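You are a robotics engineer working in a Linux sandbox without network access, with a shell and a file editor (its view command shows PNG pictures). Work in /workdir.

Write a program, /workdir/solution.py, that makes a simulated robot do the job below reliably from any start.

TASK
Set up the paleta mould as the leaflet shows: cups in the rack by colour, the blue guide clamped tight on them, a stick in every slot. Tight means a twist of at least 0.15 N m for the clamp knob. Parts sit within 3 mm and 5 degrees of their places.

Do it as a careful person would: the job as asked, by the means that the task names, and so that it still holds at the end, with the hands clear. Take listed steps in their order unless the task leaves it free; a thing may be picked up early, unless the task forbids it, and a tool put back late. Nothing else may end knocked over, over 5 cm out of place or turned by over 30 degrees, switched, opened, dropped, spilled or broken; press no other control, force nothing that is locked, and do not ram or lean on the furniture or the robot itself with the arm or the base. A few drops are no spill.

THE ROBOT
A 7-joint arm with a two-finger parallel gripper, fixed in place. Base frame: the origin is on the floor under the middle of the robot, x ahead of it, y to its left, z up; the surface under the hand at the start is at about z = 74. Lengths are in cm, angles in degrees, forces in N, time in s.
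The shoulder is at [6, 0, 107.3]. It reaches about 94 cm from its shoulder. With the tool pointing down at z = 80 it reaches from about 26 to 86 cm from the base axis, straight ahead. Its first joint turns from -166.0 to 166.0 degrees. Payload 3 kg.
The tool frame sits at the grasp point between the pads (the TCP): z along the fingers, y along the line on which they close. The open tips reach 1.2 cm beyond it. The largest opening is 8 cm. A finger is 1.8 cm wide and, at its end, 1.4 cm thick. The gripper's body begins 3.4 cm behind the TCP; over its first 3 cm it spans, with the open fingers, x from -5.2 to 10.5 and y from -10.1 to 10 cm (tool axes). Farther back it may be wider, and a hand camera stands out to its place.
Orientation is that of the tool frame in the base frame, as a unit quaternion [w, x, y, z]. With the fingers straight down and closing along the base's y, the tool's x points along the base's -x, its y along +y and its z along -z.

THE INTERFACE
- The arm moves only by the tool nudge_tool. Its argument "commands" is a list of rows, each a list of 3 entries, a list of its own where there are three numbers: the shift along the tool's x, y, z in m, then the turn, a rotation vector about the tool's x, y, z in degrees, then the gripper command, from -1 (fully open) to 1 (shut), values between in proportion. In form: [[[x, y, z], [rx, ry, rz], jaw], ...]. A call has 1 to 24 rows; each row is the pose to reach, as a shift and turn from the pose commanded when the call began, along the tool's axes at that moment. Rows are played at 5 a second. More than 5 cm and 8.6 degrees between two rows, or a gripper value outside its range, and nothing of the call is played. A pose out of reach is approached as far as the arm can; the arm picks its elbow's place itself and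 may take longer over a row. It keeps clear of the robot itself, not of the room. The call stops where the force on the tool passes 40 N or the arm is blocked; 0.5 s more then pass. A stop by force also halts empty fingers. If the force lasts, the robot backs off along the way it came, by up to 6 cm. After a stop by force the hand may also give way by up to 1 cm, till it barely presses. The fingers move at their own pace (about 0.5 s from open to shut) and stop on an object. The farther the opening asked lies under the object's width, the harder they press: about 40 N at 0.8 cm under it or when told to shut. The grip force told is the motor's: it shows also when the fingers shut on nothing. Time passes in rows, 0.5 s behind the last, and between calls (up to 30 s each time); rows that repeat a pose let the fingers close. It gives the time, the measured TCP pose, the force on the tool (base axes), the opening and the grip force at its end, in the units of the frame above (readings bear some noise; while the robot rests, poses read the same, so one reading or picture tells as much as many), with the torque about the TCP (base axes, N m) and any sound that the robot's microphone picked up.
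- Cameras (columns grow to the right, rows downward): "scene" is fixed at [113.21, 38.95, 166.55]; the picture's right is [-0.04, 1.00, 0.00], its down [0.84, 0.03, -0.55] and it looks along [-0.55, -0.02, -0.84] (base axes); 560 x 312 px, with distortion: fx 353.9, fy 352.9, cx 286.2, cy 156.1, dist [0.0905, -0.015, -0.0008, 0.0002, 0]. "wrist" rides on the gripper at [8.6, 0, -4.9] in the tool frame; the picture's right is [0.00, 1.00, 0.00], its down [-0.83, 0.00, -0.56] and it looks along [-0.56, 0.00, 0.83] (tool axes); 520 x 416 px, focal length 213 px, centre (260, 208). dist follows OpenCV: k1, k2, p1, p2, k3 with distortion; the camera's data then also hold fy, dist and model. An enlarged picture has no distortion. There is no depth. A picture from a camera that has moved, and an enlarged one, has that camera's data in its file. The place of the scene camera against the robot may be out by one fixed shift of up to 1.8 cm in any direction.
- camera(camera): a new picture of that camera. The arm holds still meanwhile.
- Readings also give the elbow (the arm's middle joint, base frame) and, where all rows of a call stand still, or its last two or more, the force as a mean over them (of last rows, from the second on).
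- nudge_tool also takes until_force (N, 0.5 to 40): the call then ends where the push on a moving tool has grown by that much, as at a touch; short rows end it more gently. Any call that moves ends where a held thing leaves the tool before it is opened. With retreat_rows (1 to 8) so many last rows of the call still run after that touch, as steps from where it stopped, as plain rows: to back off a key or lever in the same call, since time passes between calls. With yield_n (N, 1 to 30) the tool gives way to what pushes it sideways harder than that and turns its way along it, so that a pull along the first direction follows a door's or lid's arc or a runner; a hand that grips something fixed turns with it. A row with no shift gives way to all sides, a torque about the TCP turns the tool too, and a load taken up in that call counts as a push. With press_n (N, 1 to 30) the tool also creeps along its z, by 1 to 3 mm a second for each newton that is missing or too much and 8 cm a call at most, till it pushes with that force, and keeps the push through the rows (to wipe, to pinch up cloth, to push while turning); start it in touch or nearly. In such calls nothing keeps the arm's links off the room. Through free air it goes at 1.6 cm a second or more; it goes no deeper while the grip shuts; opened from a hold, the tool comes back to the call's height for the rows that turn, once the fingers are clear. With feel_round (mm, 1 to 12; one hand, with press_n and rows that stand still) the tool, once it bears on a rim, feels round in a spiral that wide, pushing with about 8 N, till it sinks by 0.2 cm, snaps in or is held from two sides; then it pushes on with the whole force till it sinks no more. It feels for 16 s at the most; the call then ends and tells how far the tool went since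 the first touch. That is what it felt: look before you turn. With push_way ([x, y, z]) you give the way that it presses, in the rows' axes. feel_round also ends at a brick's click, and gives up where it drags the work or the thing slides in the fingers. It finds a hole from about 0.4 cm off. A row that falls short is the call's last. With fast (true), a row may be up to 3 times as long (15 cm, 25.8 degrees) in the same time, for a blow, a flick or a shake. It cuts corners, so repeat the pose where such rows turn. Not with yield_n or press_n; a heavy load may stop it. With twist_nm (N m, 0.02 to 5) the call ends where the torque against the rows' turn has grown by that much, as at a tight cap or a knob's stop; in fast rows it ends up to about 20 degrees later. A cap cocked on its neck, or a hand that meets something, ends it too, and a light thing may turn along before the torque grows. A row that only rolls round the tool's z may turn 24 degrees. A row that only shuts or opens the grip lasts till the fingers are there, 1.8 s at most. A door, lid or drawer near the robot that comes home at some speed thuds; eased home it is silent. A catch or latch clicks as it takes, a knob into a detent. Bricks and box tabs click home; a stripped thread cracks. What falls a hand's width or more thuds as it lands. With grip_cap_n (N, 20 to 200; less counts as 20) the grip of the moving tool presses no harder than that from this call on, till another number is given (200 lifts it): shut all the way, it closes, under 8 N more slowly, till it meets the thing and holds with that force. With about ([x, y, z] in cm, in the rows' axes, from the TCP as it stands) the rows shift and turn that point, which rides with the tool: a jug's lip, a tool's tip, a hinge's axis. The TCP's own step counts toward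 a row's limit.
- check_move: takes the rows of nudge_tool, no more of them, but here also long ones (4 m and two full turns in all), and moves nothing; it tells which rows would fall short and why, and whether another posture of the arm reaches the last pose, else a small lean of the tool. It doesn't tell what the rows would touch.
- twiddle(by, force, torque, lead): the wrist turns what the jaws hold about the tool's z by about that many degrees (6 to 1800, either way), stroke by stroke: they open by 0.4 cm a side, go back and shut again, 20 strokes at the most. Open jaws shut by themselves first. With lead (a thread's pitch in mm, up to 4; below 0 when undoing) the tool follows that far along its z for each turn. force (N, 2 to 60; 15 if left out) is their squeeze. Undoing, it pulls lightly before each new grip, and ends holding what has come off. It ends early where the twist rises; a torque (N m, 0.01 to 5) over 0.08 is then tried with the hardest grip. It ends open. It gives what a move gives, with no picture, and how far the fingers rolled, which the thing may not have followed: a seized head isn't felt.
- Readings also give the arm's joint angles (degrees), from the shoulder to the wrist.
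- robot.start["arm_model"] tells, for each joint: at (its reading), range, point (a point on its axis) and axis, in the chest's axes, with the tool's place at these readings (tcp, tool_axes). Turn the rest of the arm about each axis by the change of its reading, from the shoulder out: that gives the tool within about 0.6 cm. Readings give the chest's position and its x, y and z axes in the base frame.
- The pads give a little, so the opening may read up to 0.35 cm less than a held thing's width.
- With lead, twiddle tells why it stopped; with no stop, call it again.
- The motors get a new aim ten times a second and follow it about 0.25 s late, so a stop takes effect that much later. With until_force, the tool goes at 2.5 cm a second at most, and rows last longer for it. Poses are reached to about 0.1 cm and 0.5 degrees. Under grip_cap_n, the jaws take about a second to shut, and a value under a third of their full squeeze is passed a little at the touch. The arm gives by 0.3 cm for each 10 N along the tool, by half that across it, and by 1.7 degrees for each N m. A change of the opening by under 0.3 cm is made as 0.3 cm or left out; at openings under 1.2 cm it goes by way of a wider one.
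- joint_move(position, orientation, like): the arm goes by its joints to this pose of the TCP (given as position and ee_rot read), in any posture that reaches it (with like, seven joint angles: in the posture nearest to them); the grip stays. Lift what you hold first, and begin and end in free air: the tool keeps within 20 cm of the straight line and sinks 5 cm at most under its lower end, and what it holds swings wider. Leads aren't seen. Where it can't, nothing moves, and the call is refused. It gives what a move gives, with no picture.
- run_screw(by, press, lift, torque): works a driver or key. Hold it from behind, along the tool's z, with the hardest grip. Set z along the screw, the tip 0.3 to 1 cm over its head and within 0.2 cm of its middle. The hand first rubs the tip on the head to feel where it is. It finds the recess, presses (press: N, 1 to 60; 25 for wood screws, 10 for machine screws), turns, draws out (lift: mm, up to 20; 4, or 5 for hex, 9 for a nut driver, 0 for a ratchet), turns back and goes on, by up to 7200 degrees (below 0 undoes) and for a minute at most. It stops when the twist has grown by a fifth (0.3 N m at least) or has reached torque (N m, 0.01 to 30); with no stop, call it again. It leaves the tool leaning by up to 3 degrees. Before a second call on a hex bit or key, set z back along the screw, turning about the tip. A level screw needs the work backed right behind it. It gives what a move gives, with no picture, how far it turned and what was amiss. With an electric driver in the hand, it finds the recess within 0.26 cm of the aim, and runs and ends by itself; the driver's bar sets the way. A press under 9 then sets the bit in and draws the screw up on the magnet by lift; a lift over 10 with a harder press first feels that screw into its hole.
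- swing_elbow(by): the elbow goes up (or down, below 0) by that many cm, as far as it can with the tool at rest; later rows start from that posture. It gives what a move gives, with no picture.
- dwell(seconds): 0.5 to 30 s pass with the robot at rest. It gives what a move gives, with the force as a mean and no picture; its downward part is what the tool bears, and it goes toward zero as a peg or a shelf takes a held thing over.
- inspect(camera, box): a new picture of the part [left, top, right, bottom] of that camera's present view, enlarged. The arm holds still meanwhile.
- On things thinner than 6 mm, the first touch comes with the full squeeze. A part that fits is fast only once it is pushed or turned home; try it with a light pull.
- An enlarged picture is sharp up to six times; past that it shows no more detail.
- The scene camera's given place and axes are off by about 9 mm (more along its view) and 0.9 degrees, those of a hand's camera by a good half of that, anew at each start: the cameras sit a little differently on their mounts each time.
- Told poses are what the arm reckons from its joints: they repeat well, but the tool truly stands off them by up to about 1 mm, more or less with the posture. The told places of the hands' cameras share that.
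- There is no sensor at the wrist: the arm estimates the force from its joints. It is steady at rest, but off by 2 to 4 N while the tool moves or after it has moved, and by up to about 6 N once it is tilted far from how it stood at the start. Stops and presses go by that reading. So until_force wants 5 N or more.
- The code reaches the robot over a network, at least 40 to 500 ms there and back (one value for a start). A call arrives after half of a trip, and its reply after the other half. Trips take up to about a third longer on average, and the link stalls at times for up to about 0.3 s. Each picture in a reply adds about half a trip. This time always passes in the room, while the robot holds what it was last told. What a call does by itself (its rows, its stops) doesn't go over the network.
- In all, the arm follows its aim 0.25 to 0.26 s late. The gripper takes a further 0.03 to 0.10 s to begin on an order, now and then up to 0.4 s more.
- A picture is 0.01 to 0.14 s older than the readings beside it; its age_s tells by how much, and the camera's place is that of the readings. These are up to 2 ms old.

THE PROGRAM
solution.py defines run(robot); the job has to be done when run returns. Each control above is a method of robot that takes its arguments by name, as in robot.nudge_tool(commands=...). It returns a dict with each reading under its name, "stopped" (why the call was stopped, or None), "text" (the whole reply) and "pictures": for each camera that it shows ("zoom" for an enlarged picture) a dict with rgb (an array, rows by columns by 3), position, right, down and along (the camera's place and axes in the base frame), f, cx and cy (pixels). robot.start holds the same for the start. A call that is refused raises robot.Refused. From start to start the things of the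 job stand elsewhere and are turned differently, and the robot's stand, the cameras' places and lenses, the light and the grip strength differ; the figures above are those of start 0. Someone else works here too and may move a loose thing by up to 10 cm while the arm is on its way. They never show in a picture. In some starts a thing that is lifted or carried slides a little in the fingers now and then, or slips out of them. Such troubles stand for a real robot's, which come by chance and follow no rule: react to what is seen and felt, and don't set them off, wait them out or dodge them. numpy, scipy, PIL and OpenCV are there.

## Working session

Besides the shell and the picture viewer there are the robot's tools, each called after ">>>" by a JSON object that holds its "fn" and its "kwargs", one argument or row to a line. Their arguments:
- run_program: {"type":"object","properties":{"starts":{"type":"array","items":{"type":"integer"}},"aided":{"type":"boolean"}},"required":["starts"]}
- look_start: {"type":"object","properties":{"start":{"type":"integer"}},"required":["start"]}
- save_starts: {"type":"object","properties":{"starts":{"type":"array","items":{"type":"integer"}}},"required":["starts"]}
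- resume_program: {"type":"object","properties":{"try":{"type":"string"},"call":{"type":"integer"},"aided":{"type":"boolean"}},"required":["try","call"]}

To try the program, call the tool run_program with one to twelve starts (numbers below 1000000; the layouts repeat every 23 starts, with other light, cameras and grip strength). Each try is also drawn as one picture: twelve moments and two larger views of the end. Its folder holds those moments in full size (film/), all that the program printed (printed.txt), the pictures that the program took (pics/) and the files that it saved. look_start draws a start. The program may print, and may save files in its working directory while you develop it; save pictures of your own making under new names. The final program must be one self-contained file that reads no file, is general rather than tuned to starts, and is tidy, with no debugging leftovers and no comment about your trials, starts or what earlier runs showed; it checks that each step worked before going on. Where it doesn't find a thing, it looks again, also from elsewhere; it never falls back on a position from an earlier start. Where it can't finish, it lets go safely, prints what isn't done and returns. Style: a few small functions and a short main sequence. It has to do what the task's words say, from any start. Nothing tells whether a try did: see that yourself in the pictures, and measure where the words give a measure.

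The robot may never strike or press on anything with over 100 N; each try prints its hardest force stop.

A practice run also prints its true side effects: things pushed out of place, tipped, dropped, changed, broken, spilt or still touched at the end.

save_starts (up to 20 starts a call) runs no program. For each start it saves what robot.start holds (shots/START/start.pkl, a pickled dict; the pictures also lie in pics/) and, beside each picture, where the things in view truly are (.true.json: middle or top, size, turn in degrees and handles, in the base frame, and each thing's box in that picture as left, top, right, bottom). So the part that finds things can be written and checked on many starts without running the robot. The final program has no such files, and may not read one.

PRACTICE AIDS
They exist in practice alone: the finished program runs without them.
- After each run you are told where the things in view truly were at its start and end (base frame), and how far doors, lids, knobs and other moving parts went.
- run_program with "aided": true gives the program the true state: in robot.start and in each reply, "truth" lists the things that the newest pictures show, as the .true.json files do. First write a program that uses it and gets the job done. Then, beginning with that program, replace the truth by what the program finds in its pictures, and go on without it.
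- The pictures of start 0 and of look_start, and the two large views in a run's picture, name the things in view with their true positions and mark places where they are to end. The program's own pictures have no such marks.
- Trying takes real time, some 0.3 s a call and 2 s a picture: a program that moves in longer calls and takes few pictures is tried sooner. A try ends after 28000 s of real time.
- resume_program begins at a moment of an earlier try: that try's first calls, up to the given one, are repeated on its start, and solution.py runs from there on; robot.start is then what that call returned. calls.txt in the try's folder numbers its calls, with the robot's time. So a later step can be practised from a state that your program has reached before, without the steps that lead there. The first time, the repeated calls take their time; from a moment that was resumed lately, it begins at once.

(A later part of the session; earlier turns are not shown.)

```bash
cd /workdir && cat src/i_plan.py src/j_handle.py
```

```text
# ---------------------------------------------------------------- choosing holds

Step = namedtuple("Step", "cost hold tool stop seat swing", defaults=(None, None, 0.0))
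REGRIP_COST = 2.5


def strain(bench, thing, tools, width, swing=0.0):
    """What it costs to hold a thing with the tool at each pose; infinite where the arm can't, or would touch.

    For a stick the fingertips may graze the ground.
    """
    costs, boxes = np.full(len(tools), np.inf), bench.obstacles(thing)
    tools = shift(z=0.35 * (thing.kind is STICK)) @ tools
    live = np.flatnonzero((tools[:, 2, 2] < -0.4) & (np.abs(tools[:, 2, 1]) < 0.15) & bench.arm.linkage.spans(tools))
    if not len(live):
        return costs
    boxes = [one for one in boxes if distance_to([one], tools[live, :3, 3]).min() < 45]
    near = [one for one in boxes if distance_to([one], tools[live, :3, 3]).min() < 20]
    gap = clearance(near, tools[live], hand_balls(width + 2 * MARGIN))
    live, gap = live[gap > 0.12], gap[gap > 0.12]
    if len(live):
        joints, reached = bench.arm.linkage.solve(tools[live], swing)
        room = bench.arm.linkage.clearance(boxes, joints)
        cost = (2 * np.exp(-gap / 0.3) + 2 * np.exp(-room / 1.5) + 2 * (1 + tools[live, 2, 2]) + 0.5 * ramp(joints[:, 3], 55, 31)
                + ramp(np.abs(joints[:, 6] + 45), 100, 150))
        costs[live] = np.where(reached & (room > 1.2), cost, np.inf)
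    return costs


def hold_costs(bench, thing, poses, holds):
    """For each pose of a thing and each hold, the least cost and the tool's pose, over the thing's like sides."""
    tools = np.asarray(poses)[:, None, None] @ np.array(thing.kind.likes) @ np.array([hold.pose for hold in holds])[:, None]
    costs, widths = np.empty(tools.shape[:3]), np.array([hold.width for hold in holds])
    for width in set(widths):
        some = tools[:, widths == width]
        costs[:, widths == width] = strain(bench, thing, some.reshape(-1, 4, 4), width).reshape(some.shape[:3])
    best = costs.argmin(2)[..., None, None, None]
    return costs.min(2) + [hold.cost for hold in holds], np.take_along_axis(tools, best, 2)[:, :, 0]


def free_spot(bench, thing):
    """The middle of the emptiest level patch within easy reach."""
    boxes = bench.obstacles(thing)
    points = carry(bench.board, grid(np.arange(-20, 30, 2.0), np.arange(-50, 50, 2.0), [0.0]).reshape(-1, 3))
    heights = ground(boxes, points[:, None] + ring(6, 6, 0, 6, 8))
    points[:, 2] = heights[:, 0]
    reach = np.linalg.norm((points - bench.arm.linkage.shoulder)[:, :2], axis=1)
    merit = np.minimum(distance_to(boxes[2:], points + 5 * Z), 18) - 0.5 * np.maximum(np.abs(reach - 62) - 6, 0)
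    merit -= 0.02 * np.linalg.norm(points - thing.middle, axis=1)
    return points[np.where((np.ptp(heights, axis=1) < 0.1) & (heights[:, 0] > 0), merit, -99).argmax()]


def stops_for(bench, thing, high=True):
    """Poses in which a thing may be set down for a new hold; a knob has room to be turned over on the guide."""
    spots = [free_spot(bench, thing)]
    if thing.kind is KNOB and high and covered(bench):
        spots += [carry(bench.rack, (0, y, GUIDE_TOP)) for y in (-7.0, 7.0)]
    return [level(spot, bench.bearing(spot) + yaw) @ rest for spot in spots for rest in thing.kind.rests[:2 + (thing.kind is CUP)]
            for yaw in np.arange(0, 360 / thing.kind.sides if rest[2, 2] > 0.5 else 360, 45)]


def plan(bench, thing, seats, direct=False):
    """The cheapest first step toward one of the seats, or None where no hold reaches the thing."""
    holds, stops = thing.kind.holds, [bench.rack @ seat for seat in seats]
    (here,), (tools,) = hold_costs(bench, thing, [thing.pose], holds)
    at_release = [hold._replace(pose=shift(z=hold.drop) @ hold.pose, cost=hold.cost if hold.final else np.inf) for hold in holds]
    onward = there = hold_costs(bench, thing, stops, at_release)[0]
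    if not direct and (here + there).min() > REGRIP_COST and np.isfinite(here).any():
        stops += stops_for(bench, thing)
        costs = hold_costs(bench, thing, stops[len(seats):], holds)[0]
        for _ in range(4):
            onward = np.vstack([there, costs + (costs + onward.min(0)).min(1)[:, None] + REGRIP_COST])
    stop, hold = np.unravel_index((here + onward).argmin(), onward.shape)
    cost = here[hold] + onward[stop, hold]
    return Step(cost, holds[hold], tools[hold], stops[stop], seats[stop] if stop < len(seats) else None) if np.isfinite(cost) else None


def pinches(thing, yaw):
    """The nearest points at which fingers that close across that yaw meet two sides of a thing: each with width and slant."""
    frame = level(thing.middle, yaw)
    for corners, _ in thing.kind.bodies:
        corners = carry(inv(frame) @ thing.pose, corners)
        faces = ConvexHull(corners).equations
        sides = faces[faces[:, 1] > 0], faces[faces[:, 1] <= 0] * (1, -1, 1, 1)
        for z in corners[:, 2].max() - np.array([0.2, 0.5, 0.9, 1.4]):
            found = []
            for x in np.arange(corners[:, 0].min() + 0.2, 0.6, 0.3):
                depths = [-(side @ (x, 0, z, 1)) / np.maximum(side[:, 1], 1e-6) for side in sides]
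                slant = max(angle(side[depth.argmin(), :3], Y) for side, depth in zip(sides, depths))
                left, right = depths[0].min(), depths[1].min()
                if slant < 27 and 1.2 < left + right < 8 - 2 * MARGIN:
                    found.append((carry(frame, (x, (left - right) / 2, z)), left + right, slant))
            yield from found[:3]


def plan_fetch(bench, thing):
    """A pinch with the very fingertips and the arm stretched out, for a thing that no proper hold reaches; or None."""
    tools, doubts, widths, steps = [], [], [], []
    for yaw in bench.bearing(thing.middle) + np.array([0, 7, -7, 15, -15, 25, -25, 37, -37, 50, -50, 70, -70]):
        stances = [(downward((0, 0, 0), yaw + 180, -lean) @ shift(-x, 0, -z), doubt) for lean in (0, 10, 18, 22, 26, 29, 32, 36, 40, 45)
                   for x, z, doubt in ((0, 0.2, 0), (0.2, 0.6, 0.4), (-0.4, 0.9, 1), (0.1, 0.9, 1), (0.6, 0.9, 1.5))]
        for (point, width, slant), (stance, doubt) in itertools.product(pinches(thing, yaw), stances):
            tools.append(shift(*point) @ stance)
            doubts.append(doubt + slant / 15 + 0.3 * np.linalg.norm(point - thing.middle))
            widths.append(min(round(2 * width + 0.3 + 1.8 * np.tan(np.radians(slant))) / 2, 8 - 2 * MARGIN))
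    tools, doubts, widths = np.array(tools), np.array(doubts), np.array(widths)
    for swings in ((0,), (-30, 30), (-60, 60)):
        for swing, width in itertools.product(swings, set(widths)):
            some = tools[widths == width]
            costs = strain(bench, thing, some, width, swing) + doubts[widths == width]
            tool = some[costs.argmin()]
            steps += [Step(costs.min(), Hold(inv(thing.pose) @ tool, width, 0), tool, swing=swing)] * int(np.isfinite(costs.min()))
        if steps:
            return min(steps, key=lambda step: step.cost)
    return None


def at_its_turn(bench, thing):
    """The bench as it will stand when a cup or a knob is needed."""
    later = copy.copy(bench)
    later.things = [other for other in bench.things if other is thing or other.kind in (KNOB, STICK)]
    guide = bench.all(GUIDE)[0].pose if thing.kind is CUP else bench.rack @ GUIDE.seats[0]
    later.things.append(Thing(GUIDE, "blue", guide))
    return later


def sweeps(bench, thing, cup, way, length):
    """Steps in which a cup is set down behind a thing, to push it so far along that heading."""
    (here,), (tools,) = hold_costs(bench, cup, [cup.pose], CUP.holds)
    frame, boxes = level(thing.middle, way), bench.obstacles(thing)
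    walls = np.pad(np.linspace(*np.split(CUP.corners, 2), 30).reshape(-1, 3), ((0, 0), (0, 1)))
    back, _, foot = carry(inv(frame) @ thing.pose, thing.kind.corners).min(0)
    for side, (heel, lean) in itertools.product((0, 0.9, -0.9, 1.6, -1.6), ((0, 0), (0, 15), (0, 30), (15, 0), (-15, 0), (25, 0), (-25, 0))):
        start = frame @ shift(back - 0.5 - lean / 20, side, foot + 0.4 + abs(heel) / 27) @ turn(heel, lean) @ shift(x=-0.9)
        end = shift(*frame[:3, 0] * (length + 0.5)) @ start
        path = between(start, end, 2) + [start]
        if min(clearance(boxes, shift(*frame[:3, 1] * miss) @ path, walls).min() for miss in (-0.4, 0.4)) > 0.2:
            costs = here + hold_costs(bench, cup, [start, end], CUP.holds)[0].sum(0) + abs(side) + (abs(heel) + lean) / 30
            yield Step(costs.min(), CUP.holds[costs.argmin()], tools[costs.argmin()], start), end[:3, 3] - start[:3, 3]


def fetch_costs(bench, thing):
    """What it costs to fetch a thing now, and at its turn."""
    steps = plan_fetch(bench, thing), plan_fetch(at_its_turn(bench, thing), thing)
    return [step.cost if step else np.inf for step in steps]


def slides(bench, thing, ways, lengths):
    """The headings and lengths by which a thing could slide freely, each with the bench and the thing as they would then stand."""
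    moved, trial, boxes = copy.copy(thing), copy.copy(bench), bench.obstacles(thing)
    trial.things = [moved if other is thing else other for other in bench.things]
    for way, length in itertools.product(heading(bench.board[:3, 0]) + ways, lengths):
        moved.pose = shift(*carry(turn(z=way), length * X)) @ thing.pose
        if clearance(boxes, shift(z=0.3) @ between(thing.pose, moved.pose, 1), thing.kind.balls).min() > -0.1:
            yield way, length, trial, moved


def plan_rake(bench, thing, cup, limit):
    """A push with a cup that leaves a thing where fetching it costs less than the limit: a step and a shift, or None."""
    pushes = []
    for way, length, trial, moved in slides(bench, thing, np.arange(84, 277, 8), (2, 3.5, 6, 9, 13, 18)):
        cost = min(fetch_costs(trial, moved))
        if cost < limit:
            pushes += [(2 * cost + push.cost + length / 8, push, travel) for push, travel in sweeps(bench, thing, cup, way, length)]
    return cheapest(pushes)


def plan_drag(bench, stick):
    """A tool pose with the shut fingertips on a stick, and a shift that brings it to where a hold reaches it; or None."""
    tools = np.array([downward(carry(stick.pose, height * Z), yaw, -lean) @ shift(*side * Y - FINGERTIP) for height in (0.7, 3, 5.7, 8.4, 10.7)
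                      for yaw in range(0, 360, 20) for lean in (10, 25, 40) for side in (-0.7, 0.7)])
    here, pulls = strain(bench, stick, tools, -2 * MARGIN), []
    tools, here = tools[np.isfinite(here)], here[np.isfinite(here)]
    for _, length, trial, moved in slides(bench, stick, np.arange(0, 360, 15), (2, 4, 7, 11, 16) * bool(len(tools))):
        step, travel = plan(trial, moved, bench.free_seats(stick)[:2]), moved.middle - stick.middle
        if step:
            costs = here + sum(strain(bench, stick, shift(*travel * share) @ tools, -2 * MARGIN) for share in (0.33, 0.67, 1)) / 3
            pulls.append((step.cost + costs.min() + length / 5, tools[costs.argmin()], travel))
    return cheapest(pulls)


def cheapest(options):
    """Of tuples that begin with a cost, the rest of the cheapest; None where none is finite."""
    best = min(options, key=lambda option: option[0], default=[np.inf])
    return best[1:] if np.isfinite(best[0]) else None


def easiest(bench, poses):
    """Of these poses of the held thing and their likes, the one that the tool brings it to most easily, or None."""
    poses = [pose @ like for pose in poses for like in bench.held.kind.likes]
    costs = strain(bench, bench.held, np.array(poses) @ inv(bench.held.in_hand), bench.arm.width)
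    return poses[costs.argmin()] if np.isfinite(costs.min()) else None


# ---------------------------------------------------------------- picking up and setting down

def close_up(bench, thing, view=None):
    """An enlarged picture of a thing from where the hand is."""
    view = view or bench.arm.look()
    pose = bench.arm.pose @ thing.in_hand if thing is bench.held else thing.pose
    return bench.arm.zoom(view, carry(pose, thing.kind.corners), 22)


def check_round(bench, thing):
    """Looks at a thing and its neighbours once more, and fails if one of them has moved."""
    view = bench.arm.look()
    for other in bench.all(CUP) + bench.all(KNOB):
        if not other.done and other is not thing and other.pose is not None and np.linalg.norm(other.middle - thing.middle) < 16:
            score = agreement([view], other, other.pose)
            if score is not None and score < 0.3 and not bench.hidden(view, other):
                note('BYSTANDER', other.name, score)
                other.astray = True
    close = close_up(bench, thing, view)
    score, pose = settle([close], thing, thing.pose, (0.7, 0.7, 0.03, 0, 0, 10))
    keep('hovers', close)
    note('hover', thing.name, round(score, 2), pz(inv(thing.pose) @ pose))
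    if score > thing.kind.least + 0.15:
        thing.pose = pose
    elif score < thing.kind.least - 0.2 or apart(pose, thing.pose) > 0.5:
        thing.astray = True
    if any(other.astray for other in bench.things):
        raise Trouble("something has moved")


def holding(bench):
    return bench.held is not None and bench.arm.width > max(bench.hold.width - 1.2, bench.hold.width / 3)


def check_load(bench):
    """Measures how the held thing sits in the fingers."""
    arm, thing = bench.arm, bench.held
    if not holding(bench):
        raise Trouble(f"the {thing.name} is not in the hand")
    if thing.kind is STICK:
        return
    view, fits, pads = close_up(bench, thing), [], level(arm.pose[:3, 3], heading(arm.pose[:3, 1]) - 90)
    slips = ((0, 0, 0.3), (0, 0, 0.7), (0.9, 0, 0.7), (0, 12, 0.7), (0, -12, 0.7), (1.8, 0, 0.7), (0, 28, 0.7), (0, -28, 0.7))
    for sideways, (slide, swing, reach) in itertools.product((0.5 * (thing.kind is GUIDE), 0.5), slips):
        guess = shift(z=-slide) @ arm.pose @ turn(y=swing) @ thing.in_hand
        pose, share = fit([view], guess, thing.shape, (sideways, 0.03, 0.5, 1, 6, 1), (reach, 0.35, 0.22, 0.15, 0.1), inv(guess) @ pads)
        fits.append((share - 0.2 * sideways, agreement([view], thing, pose) or 0.0, pose))
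        share, score, pose = max(fits, key=lambda found: found[0] + 0.4 * found[1])
        if len(fits) > 1 and score > thing.kind.least and share > 0.4:
            break
    keep('loads', view)
    note('load', thing.name, score, share, pz(inv(arm.pose) @ pose @ inv(thing.in_hand)), arm.width)
    if score < thing.kind.least - 0.15:
        raise Trouble(f"the {thing.name} sits askew in the hand")
    thing.in_hand = inv(arm.pose) @ pose


def height_over(thing, tool):
    """How far the tool has to rise for its fingertips to be well over the thing."""
    return max(carry(thing.pose, thing.kind.corners)[:, 2].max() - tool[2, 3], 0) + 3.5


def descend(arm, tool, force, beyond=0.12):
    """Goes straight down to a pose and a little beyond, slowly at the end, till a touch; gives how far short it ended."""
    start, near = shift(z=max(arm.pose[2, 3] - tool[2, 3] - 0.3, 0.5)) @ tool, shift(z=0.5) @ tool
    arm.line(start)
    way = between(start, near, 0.3) + between(near, shift(z=-beyond) @ tool, 0.11)
    stop = arm.follow(way + way[-1:], until_force=force)
    note('lower', bool(stop), pz(inv(tool) @ arm.pose), arm.force)
    return arm.pose[2, 3] - tool[2, 3]


def pick_up(bench, thing, step):
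    arm, hold = bench.arm, step.hold
    thing.pose = step.tool @ inv(hold.pose)
    arm.jaws(hold.width + 2 * MARGIN)
    bench.travel(shift(z=height_over(thing, step.tool)) @ step.tool, step.swing)
    if thing.kind is not STICK:
        check_round(bench, thing)
    tool, thing.sure = thing.pose @ hold.pose, False
    if step.swing:
        arm.pose_elbow(step.swing, 2)
    room = arm.linkage.clearance(bench.obstacles(thing), arm.linkage.solve([tool], arm.joints[2])[0])[0]
    note('links', arm.joints, room)
    if room < 0.7:
        raise Trouble(f"the arm has no room at the {thing.name}")
    if descend(arm, tool, 8, 0.3) > 0.5 if hold.drop else descend(arm, tool, 12, 0) > 0.4:
        raise Trouble(f"the fingers met something at the {thing.name}")
    arm.jaws(0, grip_cap_n=thing.kind.grip)
    note('grip', arm.width, pz(inv(tool) @ arm.pose), arm.joints)
    bench.held, bench.hold = thing, hold
    thing.in_hand = inv(shift(z=arm.pose[2, 3] - tool[2, 3]) @ tool) @ thing.pose
    if not holding(bench) or arm.width > hold.width + 0.8:
        bench.held = None
        raise Trouble(f"the {thing.name} was missed")
    arm.rise(3.5, 1.0)
    check_load(bench)


def bring_over(bench, pose, height):
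    """Carries the held thing to a height over the pose and measures the hold there; gives the like pose it chose."""
    pose = easiest(bench, [pose])
    if pose is None:
        raise Trouble(f"the {bench.held.name} sits badly in the hand")
    bench.travel(shift(z=height) @ pose @ inv(bench.held.in_hand))
    check_load(bench)
    return pose


def lower(bench, pose, force=9):
    """Lowers the held thing straight onto a pose; gives how far short it ended."""
    short = descend(bench.arm, pose @ inv(bench.held.in_hand), force)
    if not holding(bench):
        raise Trouble(f"the {bench.held.name} slipped out")
    return short


def let_go(bench):
    arm, thing = bench.arm, bench.held
    thing.pose, bench.held = arm.pose @ thing.in_hand, None
    arm.jaws(arm.width + 2 * MARGIN + 0.1)
    arm.rise(height_over(thing, arm.pose), 2.0)


def set_down(bench, pose):
    thing = bench.held
    pose = bring_over(bench, pose, 3)
    lower(bench, pose)
    let_go(bench)
    score, thing.pose = settle([close_up(bench, thing)], thing, pose, (0.7, 0.7, 0.03, 0, 0, 10))
    note('down', round(score, 2), pz(inv(pose) @ thing.pose))
    thing.sure = thing.kind is CUP and score > 0.85


def put_aside(bench):
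    """Sets the held thing down on a free spot, in whatever way it can."""
    thing = bench.held
    pose = easiest(bench, stops_for(bench, thing, high=False))
    if pose is None:
        spot = free_spot(bench, thing)
        pose = downward(spot, bench.bearing(spot)) @ thing.in_hand
        pose = shift(z=max(spot[2] - carry(pose, thing.kind.corners)[:, 2].min(), 1.4)) @ pose
    bench.travel(shift(z=4) @ pose @ inv(thing.in_hand))
    lower(bench, shift(z=-0.5) @ pose)
    let_go(bench)


def recover(bench):
    """Frees the hand after a step that went wrong."""
    arm, thing = bench.arm, bench.held
    if holding(bench):
        try:
            put_aside(bench)
        except Trouble:
            if holding(bench):
                raise
    if bench.held:
        thing.pose, thing.astray, bench.held = arm.pose @ thing.in_hand, True, None
        thing.pose = shift(z=min(ground(bench.obstacles(thing), thing.middle) + 2 - thing.middle[2], 0)) @ thing.pose
        for other in bench.all(CUP) + bench.all(KNOB):
            other.sure = False
    elif arm.opening < 1:
        arm.jaws(arm.width + 2 * MARGIN)
    if arm.pose[2, 3] < BOARD_HEIGHT + 16:
        arm.rise(4)


def sits(bench, thing, seat):
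    """Whether a thing is home in that seat."""
    offset, middle = inv(bench.rack @ seat) @ thing.pose, thing.seated.kind.middle
    miss = carry(offset, middle) - middle
    return np.abs(miss).max() < 0.4 and miss[2] < 0.2 and angle(offset[:3, 2], Z) < 5


def seats_for(bench, thing):
    """The free seats in which a thing belongs."""
    return [seat for seat in bench.free_seats(thing)
            if thing.kind is not CUP or seat[1, 3] == COLUMNS[COLOURS.index(thing.material)]]


def persist(attempt, bench, *arguments):
    """Repeats an attempt till it reports success, and frees the hand after each mishap."""
    patience = 25
    for _ in range(80):
        try:
            if attempt(bench, *arguments):
                return
        except Trouble as trouble:
            note('TROUBLE', trouble, pz(inv(bench.rack) @ bench.arm.pose), bench.arm.width)
            patience -= 9 if isinstance(trouble, Lost) else 1
            if patience < 0:
                raise
            recover(bench)
    raise Trouble("a step did not come to its end")


def next_of(bench, things):
    """The thing that is easiest to bring to its seat; a fallen stick goes first, unless standing ones are in its way."""
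    def cost(thing):
        if thing.lost:
            return 99
        step = plan(bench, thing, seats_for(bench, thing), direct=not thing.fallen)
        return (step.cost if step else 50) - 99 * (thing.fallen and (step is not None or thing.middle[2] > BOARD_HEIGHT + BLOCK_TOP))
    return things[0] if len(things) == 1 else min(things, key=cost)


def drag(bench, stick):
    """Slides a stick into the open under the shut fingertips."""
    arm, found = bench.arm, plan_drag(bench, stick)
    stick.sure = False
    if found is None:
        raise Trouble("a stick is out of reach")
    tool, travel = found
    note('DRAG', pz(inv(bench.rack) @ stick.pose), pz(inv(bench.rack) @ tool), travel @ bench.rack[:3, :3])
    arm.jaws(0)
    bench.travel(shift(z=height_over(stick, tool)) @ tool)
    descend(arm, tool, 6, 0.4)
    arm.line(shift(*travel) @ arm.pose, 0.8, press_n=8, push_way=(-arm.pose[2, :3]).tolist())
    stick.pose = shift(*travel) @ stick.pose
    arm.rise(4)


def install(bench, things, put_in):
    """Takes one of the things one step toward its seat; True once all are seen to be home."""
    take_stock(bench)
    if all(thing.done for thing in things):
        return True
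    thing = next_of(bench, [thing for thing in things if not thing.done])
    take_stock(bench, thing)
    seats = seats_for(bench, thing)
    thing.seat = next((seat for seat in seats if sits(bench, thing, seat)), None)
    if thing.done:
        return False
    step = plan(bench, thing, seats) or (None if thing.kind is STICK else plan_fetch(bench, thing))
    if step is None and thing.kind is STICK:
        drag(bench, thing)
        return False
    if step is None:
        thing.sure = False
        raise Trouble(f"the {thing.name} is out of reach")
    note('plan', thing.name, round(step.cost, 2), pz(inv(bench.rack) @ thing.pose), 'hold', pz(step.hold.pose), step.hold.width, 'stop', step.stop is None or pz(inv(bench.rack) @ step.stop))
    for other in things:
        other.sure &= not other.fallen
    pick_up(bench, thing, step)
    if step.seat is not None:
        put_in(bench, step.seat)
    elif step.stop is not None:
        set_down(bench, step.stop)
    else:
        put_aside(bench)
    return False


def rake(bench, thing, limit):
    """Pushes a far thing to a better place with a cup, and puts the cup back; False where no push would help."""
    arm, cup = bench.arm, next_of(bench, [cup for cup in bench.all(CUP) if cup is not thing])
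    take_stock(bench, cup)
    home, found = cup.pose, plan_rake(bench, thing, cup, limit)
    if found is None:
        return False
    step, travel = found
    note('RAKE', thing.name, step.cost, pz(inv(bench.board) @ thing.pose), pz(inv(bench.board) @ step.stop), travel @ bench.board[:3, :3])
    pick_up(bench, cup, step)
    thing.sure = False
    if lower(bench, bring_over(bench, step.stop, 4)) > 0.5:
        raise Trouble(f"the cup met something at the {thing.name}")
    arm.line(shift(*travel) @ arm.pose, 0.4, until_force=7)
    thing.pose = shift(*travel) @ thing.pose
    arm.rise(4)
    check_load(bench)
    set_down(bench, home)
    return True


def bring_near(bench, thing):
    """Takes a far thing one step nearer; True once it can be got at when its turn comes, or nothing more helps."""
    take_stock(bench, thing)
    proper = plan(at_its_turn(bench, thing), thing, seats_for(bench, thing))
    if proper and (thing.kind is CUP or bench.reach(thing) < 82):
        return True
    now, later = fetch_costs(bench, thing)
    note('FAR', thing.name, pz(inv(bench.board) @ thing.pose), now, later, proper and proper.cost)
    if not proper and min(now, later) > 3.3 and rake(bench, thing, min(now, later) - 0.6):
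        return False
    if now >= (2 if proper else later + 1):
        return True
    pick_up(bench, thing, plan_fetch(bench, thing))
    put_aside(bench)
    return False
```

```bash
cd /workdir && cat src/k_steps.py dev/t7.py dev/t11.py dev/dbg.py dev/mk
```

```text
# ---------------------------------------------------------------- the leaflet's steps

def approach(bench, seat, height, spots=()):
    """Carries the held thing over a seat and measures hold and rack there; gives the seat, turned as suits the hand."""
    seat = inv(bench.rack) @ bring_over(bench, bench.rack @ seat, height)
    if not sight_rack(bench, spots):
        measure_rack(bench)
        seat = inv(bench.rack) @ bring_over(bench, bench.rack @ seat, height)
    return seat


def feed(bench, seat, slack, step):
    """Lowers the held thing into a seat, trying round about where it catches."""
    for dx, dy in ((0, 0), (0, 0), (1, 0), (-1, 0), (0, 1), (0, -1), (1, 1), (-1, -1), (1, -1), (-1, 1)):
        if lower(bench, bench.rack @ seat @ shift(dx * step, dy * step)) < slack:
            return
        bench.arm.rise(1.5)
        check_load(bench)
    give_up(bench)


def give_up(bench):
    """Ends a try at a seat; the next one starts with the rack measured anew."""
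    measure_rack(bench)
    raise Trouble(f"the {bench.held.name} would not go into its place")


def release(bench, seat):
    """Lets go at a seat and measures how the thing sits there."""
    thing = bench.held
    let_go(bench)
    shown, view = thing.seated, bench.arm.look()
    view = bench.arm.zoom(view, carry(bench.rack @ seat, shown.kind.corners), 22)
    score, thing.pose = settle([view], shown, bench.rack @ seat, (0.15, 0.15, 0.4, 1, 1, 2), (0.5, 0.3, 0.2, 0.12))
    thing.sure = score > thing.kind.least and sits(bench, thing, seat)
    keep('placed', view)
    note('seated', thing.name, thing.sure, round(score, 2), pz(inv(bench.rack @ seat) @ thing.pose))


def seat_cup(bench, seat):
    seat = approach(bench, seat, 10)
    feed(bench, seat, 1.0, 0.3)
    release(bench, seat)


def gather(bench):
    """Brings what lies too far away within reach, while the rack is still empty."""
    persist(take_stock, bench)
    for thing in sorted((thing for thing in bench.all(KNOB) + bench.all(CUP) if not thing.lost), key=bench.reach):
        if thing.kind is KNOB or bench.reach(thing) > 78:
            persist(bring_near, bench, thing)
    checkpoint(bench, 'gather')


def fill_rack(bench):
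    persist(install, bench, bench.all(CUP), seat_cup)
    checkpoint(bench, 'cups')


def seat_guide(bench, seat):
    seat = approach(bench, seat, 13, [outline(5, 1.1, BLOCK_TOP, 0, y) for y in STUDS])
    bench.arm.line(shift(z=3.2) @ bench.rack @ seat @ inv(bench.held.in_hand))
    check_load(bench)
    feed(bench, seat, 0.3, 0.15)
    release(bench, seat)


def fit_guide(bench):
    persist(install, bench, bench.all(GUIDE), seat_guide)
    checkpoint(bench, 'guide')


def round_stud(seat):
    """The guide's end at a knob's seat, as a spot to look at."""
    return [outline(3.4, 3.0, GUIDE_TOP, 0, 0.85 * seat[1, 3])]


def seat_knob(bench, seat):
    """Sets the knob on a stud; where it catches on the stud's end, the hand feels round for the hole."""
    arm, knob = bench.arm, bench.held
    seat = approach(bench, seat, 2.5, round_stud(seat))
    for spiral in (2, 2, 3, 4):
        goal = bench.rack @ seat
        if lower(bench, goal, 6) > 0.35:
            arm.follow([arm.pose] * 3, press_n=8, feel_round=spiral, push_way=(-arm.pose[2, :3]).tolist())
            note('felt', pz(inv(goal) @ arm.pose @ knob.in_hand))
        if holding(bench) and (arm.pose @ knob.in_hand)[2, 3] - goal[2, 3] < 0.35:
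            return release(bench, seat)
        arm.rise(1.8)
        check_load(bench)
        sight_rack(bench, round_stud(seat))
    give_up(bench)


def knob_height(bench, knob):
    """How far over the guide the knob stands on its stud."""
    view, down = close_up(bench, knob), bench.rack @ shift(z=GUIDE_TOP - THREAD_START) @ knob.seat
    fits = [fit([view], shift(z=z) @ down, knob.shape, (0.03, 0.03, 0.4, 0, 0, 0), (0.3, 0.2, 0.1)) for z in (0, 0.3, 0.6)]
    knob.pose, share = max(fits, key=lambda found: found[1])
    keep('knobs', view)
    note('knob height', knob.pose[2, 3] - down[2, 3], share)
    return knob.pose[2, 3] - down[2, 3]


def screw(arm, by):
    """Turns what is between the fingers along the thread and rolls the open hand back; True once the twist is that of a tight knob."""
    start = arm.pose
    reply = arm.note(arm.robot.twiddle(by=by, lead=np.sign(by) * 1.0, torque=KNOB_TWIST * (1 if by > 0 else 2)))
    note('twiddle', reply['stopped'], reply['fingers rolled'], reply['t'], arm.pose[:3, 3], arm.joints)
    arm.jaws(2.8 + 2 * MARGIN)
    arm.line(shift(z=arm.pose[2, 3] - start[2, 3]) @ start)
    return "torque asked for" in (reply["stopped"] or "")


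def tighten(bench, knob):
    """Screws a knob down till it is tight and bears on the guide; one that binds higher up is eased and tried again."""
    arm = bench.arm
    for _ in range(4):
        arm.jaws(2.8 + 2 * MARGIN)
        for _ in range(2):
            bench.travel(downward(knob.middle + 5 * Z, bench.bearing(knob.middle)))
            if sight_rack(bench, round_stud(knob.seat)):
                break
            measure_rack(bench)
        top = (*carry(bench.rack, knob.seat[:3, 3])[:2], knob.pose[2, 3] + 1.65)
        if apart(arm.pose, shift(*top)) < 6 and descend(arm, downward(top, bench.bearing(knob.middle)), 12, 0) < 0.4:
            tight = any(screw(arm, 540) for _ in range(8))
            if tight and knob_height(bench, knob) < 0.25:
                arm.rise(5)
                return
            for _ in range(3 * tight):
                screw(arm, -120)
        arm.rise(5)
    raise Trouble("a knob would not screw down tight")


def clamp_guide(bench):
    for knob in bench.all(KNOB):
        persist(install, bench, [knob], seat_knob)
        tighten(bench, knob)
    checkpoint(bench, 'knobs')


def find_tip(view, in_hand):
    """The held stick's pose, by where its strip of wood ends in the picture, and how clearly it ends there."""
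    corners = carry(in_hand, STICK.corners)
    end = corners[view.project(carry(view.tool, corners))[:, 1].argmin()] * (1, 0, 1)
    across = grid(np.linspace(-0.2, 0.2, 5), np.array([0, -1, 1]) * (0.7 if abs(in_hand[1, 1]) > 0.7 else 0.3)).sum(-1)
    swings = np.arange(-30, 30.1, 0.25)
    points = np.array([carry(view.tool @ turn(y=swing), end + across[..., None] * Y) for swing in swings])
    colours = view.sample(view.tint("any"), points)
    contrast = np.linalg.norm(colours[:, :, 1:] - colours[:, :, :1], axis=-1).min(-1)
    strip = (view.sample(view.tint("wood"), points[:, :, 0]) * ramp(contrast, 0.02, 0.08)).max(1)
    drop = np.correlate(np.pad(strip, 16, "edge"), np.r_[np.full(16, 1 / 16), 0, np.full(16, -1 / 16)])
    best = (drop - 0.01 * np.abs(swings)).argmax()
    pose = view.tool @ turn(y=swings[best]) @ in_hand
    return fit([view], pose, lambda view, pose: [(silhouette(view, pose, STICK.corners), "warm")],
               (0.1, 0.1, 0.1, 1, 1, 0.3), (0.3, 0.2, 0.12, 0.08), inv(pose) @ view.tool)[0], drop[best]


def sight_stick(bench, slot, touching=False):
    """Measures the held stick's tip and the slot in the same picture; a tip that touches the guide shows how far off it is."""
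    arm, stick = bench.arm, bench.held
    check_load(bench)
    points = np.concatenate([carry(bench.rack @ slot, ring(3, 3, 0, 0)), carry(arm.pose @ stick.in_hand, [-4 * Z, 5 * Z])])
    view = arm.zoom(arm.look(), points)
    rack, marked = fit([view], bench.rack, covered_rack_shape, (0.15, 0.15, 0, 0, 0, 0.1), (0.3, 0.15, 0.1))
    pose, clearness = find_tip(view, stick.in_hand)
    note('sight stick', marked, pz(inv(bench.rack) @ rack)[:2], clearness, pz(inv(stick.in_hand) @ inv(arm.pose) @ pose), 'tip', carry(inv(rack @ slot), pose[:3, 3]), touching)
    keep('tips', view)
    if clearness < 0.3:
        raise Trouble("the held stick's tip is not to be seen")
    ray, height = pose[:3, 3] - view.pose[:3, 3], pose[2, 3] - (rack @ slot)[2, 3]
    bench.move_rack(rack)
    stick.in_hand = inv(arm.pose) @ shift(*-ray * height / ray[2] * (touching and abs(height) < 0.9)) @ pose


def seat_stick(bench, seat):
    arm, stick, drop = bench.arm, bench.held, bench.hold.drop
    seat = shift(z=-drop) @ approach(bench, shift(z=drop) @ seat, GUIDE_TOP - STICK_SEAT - drop + 2)
    slot = shift(z=GUIDE_TOP - STICK_SEAT) @ seat
    for dx in 0.07 * np.array([0, 0, 1, -1, 2, -2, 3, -3, 4, -4]):
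        for _ in range(4):
            sight_stick(bench, slot)
            miss = carry(inv(bench.rack @ slot @ shift(dx)) @ arm.pose, stick.in_hand[:3, 3])
            if abs(miss[0]) < 0.04 and abs(miss[1]) < 0.15 and miss[2] < 1.2:
                break
            arm.line(bench.rack @ slot @ shift(dx, 0, 0.8) @ inv(stick.in_hand))
        if lower(bench, bench.rack @ seat @ shift(dx, 0, drop), 6) < 1.2:
            return release(bench, seat)
        if drop:
            sight_stick(bench, slot, touching=True)
        arm.rise(1)
    give_up(bench)


def set_sticks(bench):
    persist(install, bench, bench.all(STICK), seat_stick)
    checkpoint(bench, 'sticks')

def job(bench):
    if not bench.things:
        survey(bench)
    if not any(t.done for t in bench.things): gather(bench)
    fill_rack(bench)
    if not bench.things[0].done: fit_guide(bench)
    if not all(t.done for t in bench.all(KNOB)): clamp_guide(bench)
    set_sticks(bench)
    bench.arm.rise(12)

def run(robot):
    debug_run(robot, job)

_approach = approach
DROPS = {}
def approach(bench, seat, height, spots=()):
    stick, arm = bench.held, bench.arm
    if stick.kind is STICK and id(stick) not in DROPS:
        DROPS[id(stick)] = 1
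        rng = np.random.default_rng(SEED + len(DROPS))
        goal = shift(z=GUIDE_TOP - STICK_SEAT + 4) @ easiest(bench, [bench.rack @ seat]) @ inv(stick.in_hand)
        start = shift(z=goal[2, 3] - arm.pose[2, 3]) @ arm.pose
        way = between(start, goal, 4.0)
        n = int(round(max(rng.uniform(-0.2, 1), 0) * len(way)))
        if n == 0:
            arm.line(shift(*rng.uniform(-1, 1, 2), rng.uniform(1, 8)) @ arm.pose)
            arm.jaws(1.5)
        else:
            arm.line(start)
            steps = [inv(arm.pose) @ p for p in way[:n + 1]]
            rows = [[(s[:3, 3] / 100).tolist(), rotvec(s).tolist(), 1 if i < n - 1 else 0.6] for i, s in enumerate(steps)]
            arm.note(arm.robot.nudge_tool(commands=rows)); arm.opening = 1.6
        arm.width = 0
        raise Trouble('TEST DROP %d/%d' % (n, len(way)))
    return _approach(bench, seat, height, spots)

def job(bench):
    set_sticks(bench)
    bench.arm.rise(12)

def run(robot):
    debug_run(robot, job)
SEED = 10


def pz(P): return np.r_[P[:3,3],rotvec(P)].round(2)
OUT, START, LOG, BLOB = [], [], {}, None
def note(*a):
    if OUT:
        print('[%d]' % OUT[1].n, *[round(float(x), 2) if isinstance(x, (float, np.floating)) else x for x in a], file=OUT[0], flush=True)
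def keep(name, *views):
    LOG.setdefault(name, []).extend(dict({k: x for k, x in v.__dict__.items() if k not in ('arm', 'tints')}, n=OUT[1].n, held=(B[0].held.kind.name, B[0].held.material, B[0].held.in_hand) if B[0].held else None) for v in views)

ROUTINE = ('stopped', 't', 'position', 'force', 'mean force', 'wrist_torque', 'width', 'grip_force', 'fingers rolled', 'strokes', 'pictures', 'text', 'truth', 'chest', 'elbow', 'joint', 'ee_rot', 'taken', 'stops so far', 'hardest press')
class Counted:
    def __init__(self, robot): self.r, self.n, self.truth, self.truths, self.joints = robot, 0, None, [(0, robot.start.get('truth') or [])], []
    def __getattr__(self, k):
        f = getattr(self.r, k)
        if not callable(f) or k == 'Refused': return f
        def g(**kw):
            self.n += 1
            r = f(**kw)
            if r.get('truth') and k in ('inspect', 'camera'): self.truth = r['truth']; self.truths.append((self.n, r['truth']))
            if 'joint angles' in r: self.joints.append((self.n, k, r['t'], r['position'], r['joint angles'], r['elbow'], r['width']))
            extra = {x: r[x] for x in r if not x.startswith(ROUTINE) and 'times; it has' not in x and not (k == 'swing_elbow' and 'out of reach' in x)}
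            stop = r.get('stopped')
            if extra or (stop and 'as was asked' not in stop and 'twist at' not in stop): note('  !', k, 't=%.1f' % r.get('t', 0), stop and stop[:90], str(extra)[:200], r.get('position'), r.get('joint angles'), r.get('width'))
            return r
        return g

def dump(bench):
    import pickle
    arm = bench.arm
    pickle.dump(dict(LOG, truths=OUT[1].truths, joints=OUT[1].joints, skew=arm.skew, gain=arm.gain, mounts=arm.mounts, rack=bench.rack, board=getattr(bench, 'board', None), leaflet=bench.leaflet, holder=bench.holder,
                     things=[(t.kind.name, t.material, t.pose, t.done) for t in bench.things]), open('log.pkl', 'wb'))

B = []
def debug_run(robot, job):
    import traceback, time, resource
    np.set_printoptions(suppress=True, linewidth=200, precision=2)
    robot = Counted(robot)
    OUT[:] = [open('out.txt', 'w'), robot]
    START[:] = [robot.start]
    LOG.clear()
    bench = restore(robot, BLOB) if BLOB and robot.start.get('t', 1) > 0 else Bench(robot)
    B[:] = [bench]
    try:
        job(bench)
        note('END cpu', time.process_time(), 'MB', resource.getrusage(resource.RUSAGE_SELF).ru_maxrss // 1024)
    except Exception as e:
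        note(traceback.format_exc()[-900:]); checkpoint(bench, 'fail')
        print('EXC', repr(e)[:150])
    finally:
        dump(bench)

def checkpoint(bench, name):
    import pickle
    arm = bench.arm
    pickle.dump(dict(n=OUT[1].n, held=bench.things.index(bench.held) if bench.held else None, start={k: v for k, v in START[0].items() if k != 'pictures'},
                     arm={k: v for k, v in arm.__dict__.items() if k not in ('robot', 'linkage')},
                     bench={k: v for k, v in bench.__dict__.items() if k not in ('arm', 'things', 'views', 'log', 'held', 'hold')},
                     things=[dict(t.__dict__, kind=t.kind.name) for t in bench.things]), open(name + '.cp', 'wb'))
    note('CHECKPOINT', name)

def restore(robot, blob):
    import pickle, base64
    D = pickle.loads(base64.b64decode(blob))
    START[:] = [D['start']]
    kinds = {k.name: k for k in (CUP, KNOB, GUIDE, STICK)}
    arm = Arm.__new__(Arm); arm.__dict__.update(D['arm']); arm.robot = robot; arm.linkage = Linkage(D['start'])
    bench = Bench.__new__(Bench); bench.board = D['bench']['rack']; bench.__dict__.update(D['bench']); bench.arm, bench.held, bench.hold, bench.views = arm, None, None, []
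    bench.things = []
    for d in D['things']:
        t = Thing(kinds[d['kind']], d['material']); old = d.pop('done', None); t.__dict__.update(d, kind=kinds[d['kind']]); bench.things.append(t)
        if t.kind is STICK: t.material = 'stick'
        if old: t.seat = min(t.kind.seats, key=lambda s: apart(bench.rack @ s, t.pose))
    robot.n = D['n']
    return bench
#!/bin/sh
# usage: mk job [checkpoint file]
cd /workdir && cat src/[a-y]_*.py dev/dbg.py dev/$1.py > solution.py
if [ -n "$2" ]; then echo "BLOB = '$(base64 -w0 $2)'" >> solution.py; python3 -c "import pickle;print('call',pickle.load(open('$2','rb'))['n'])"; fi
python3 -c "import solution"
```

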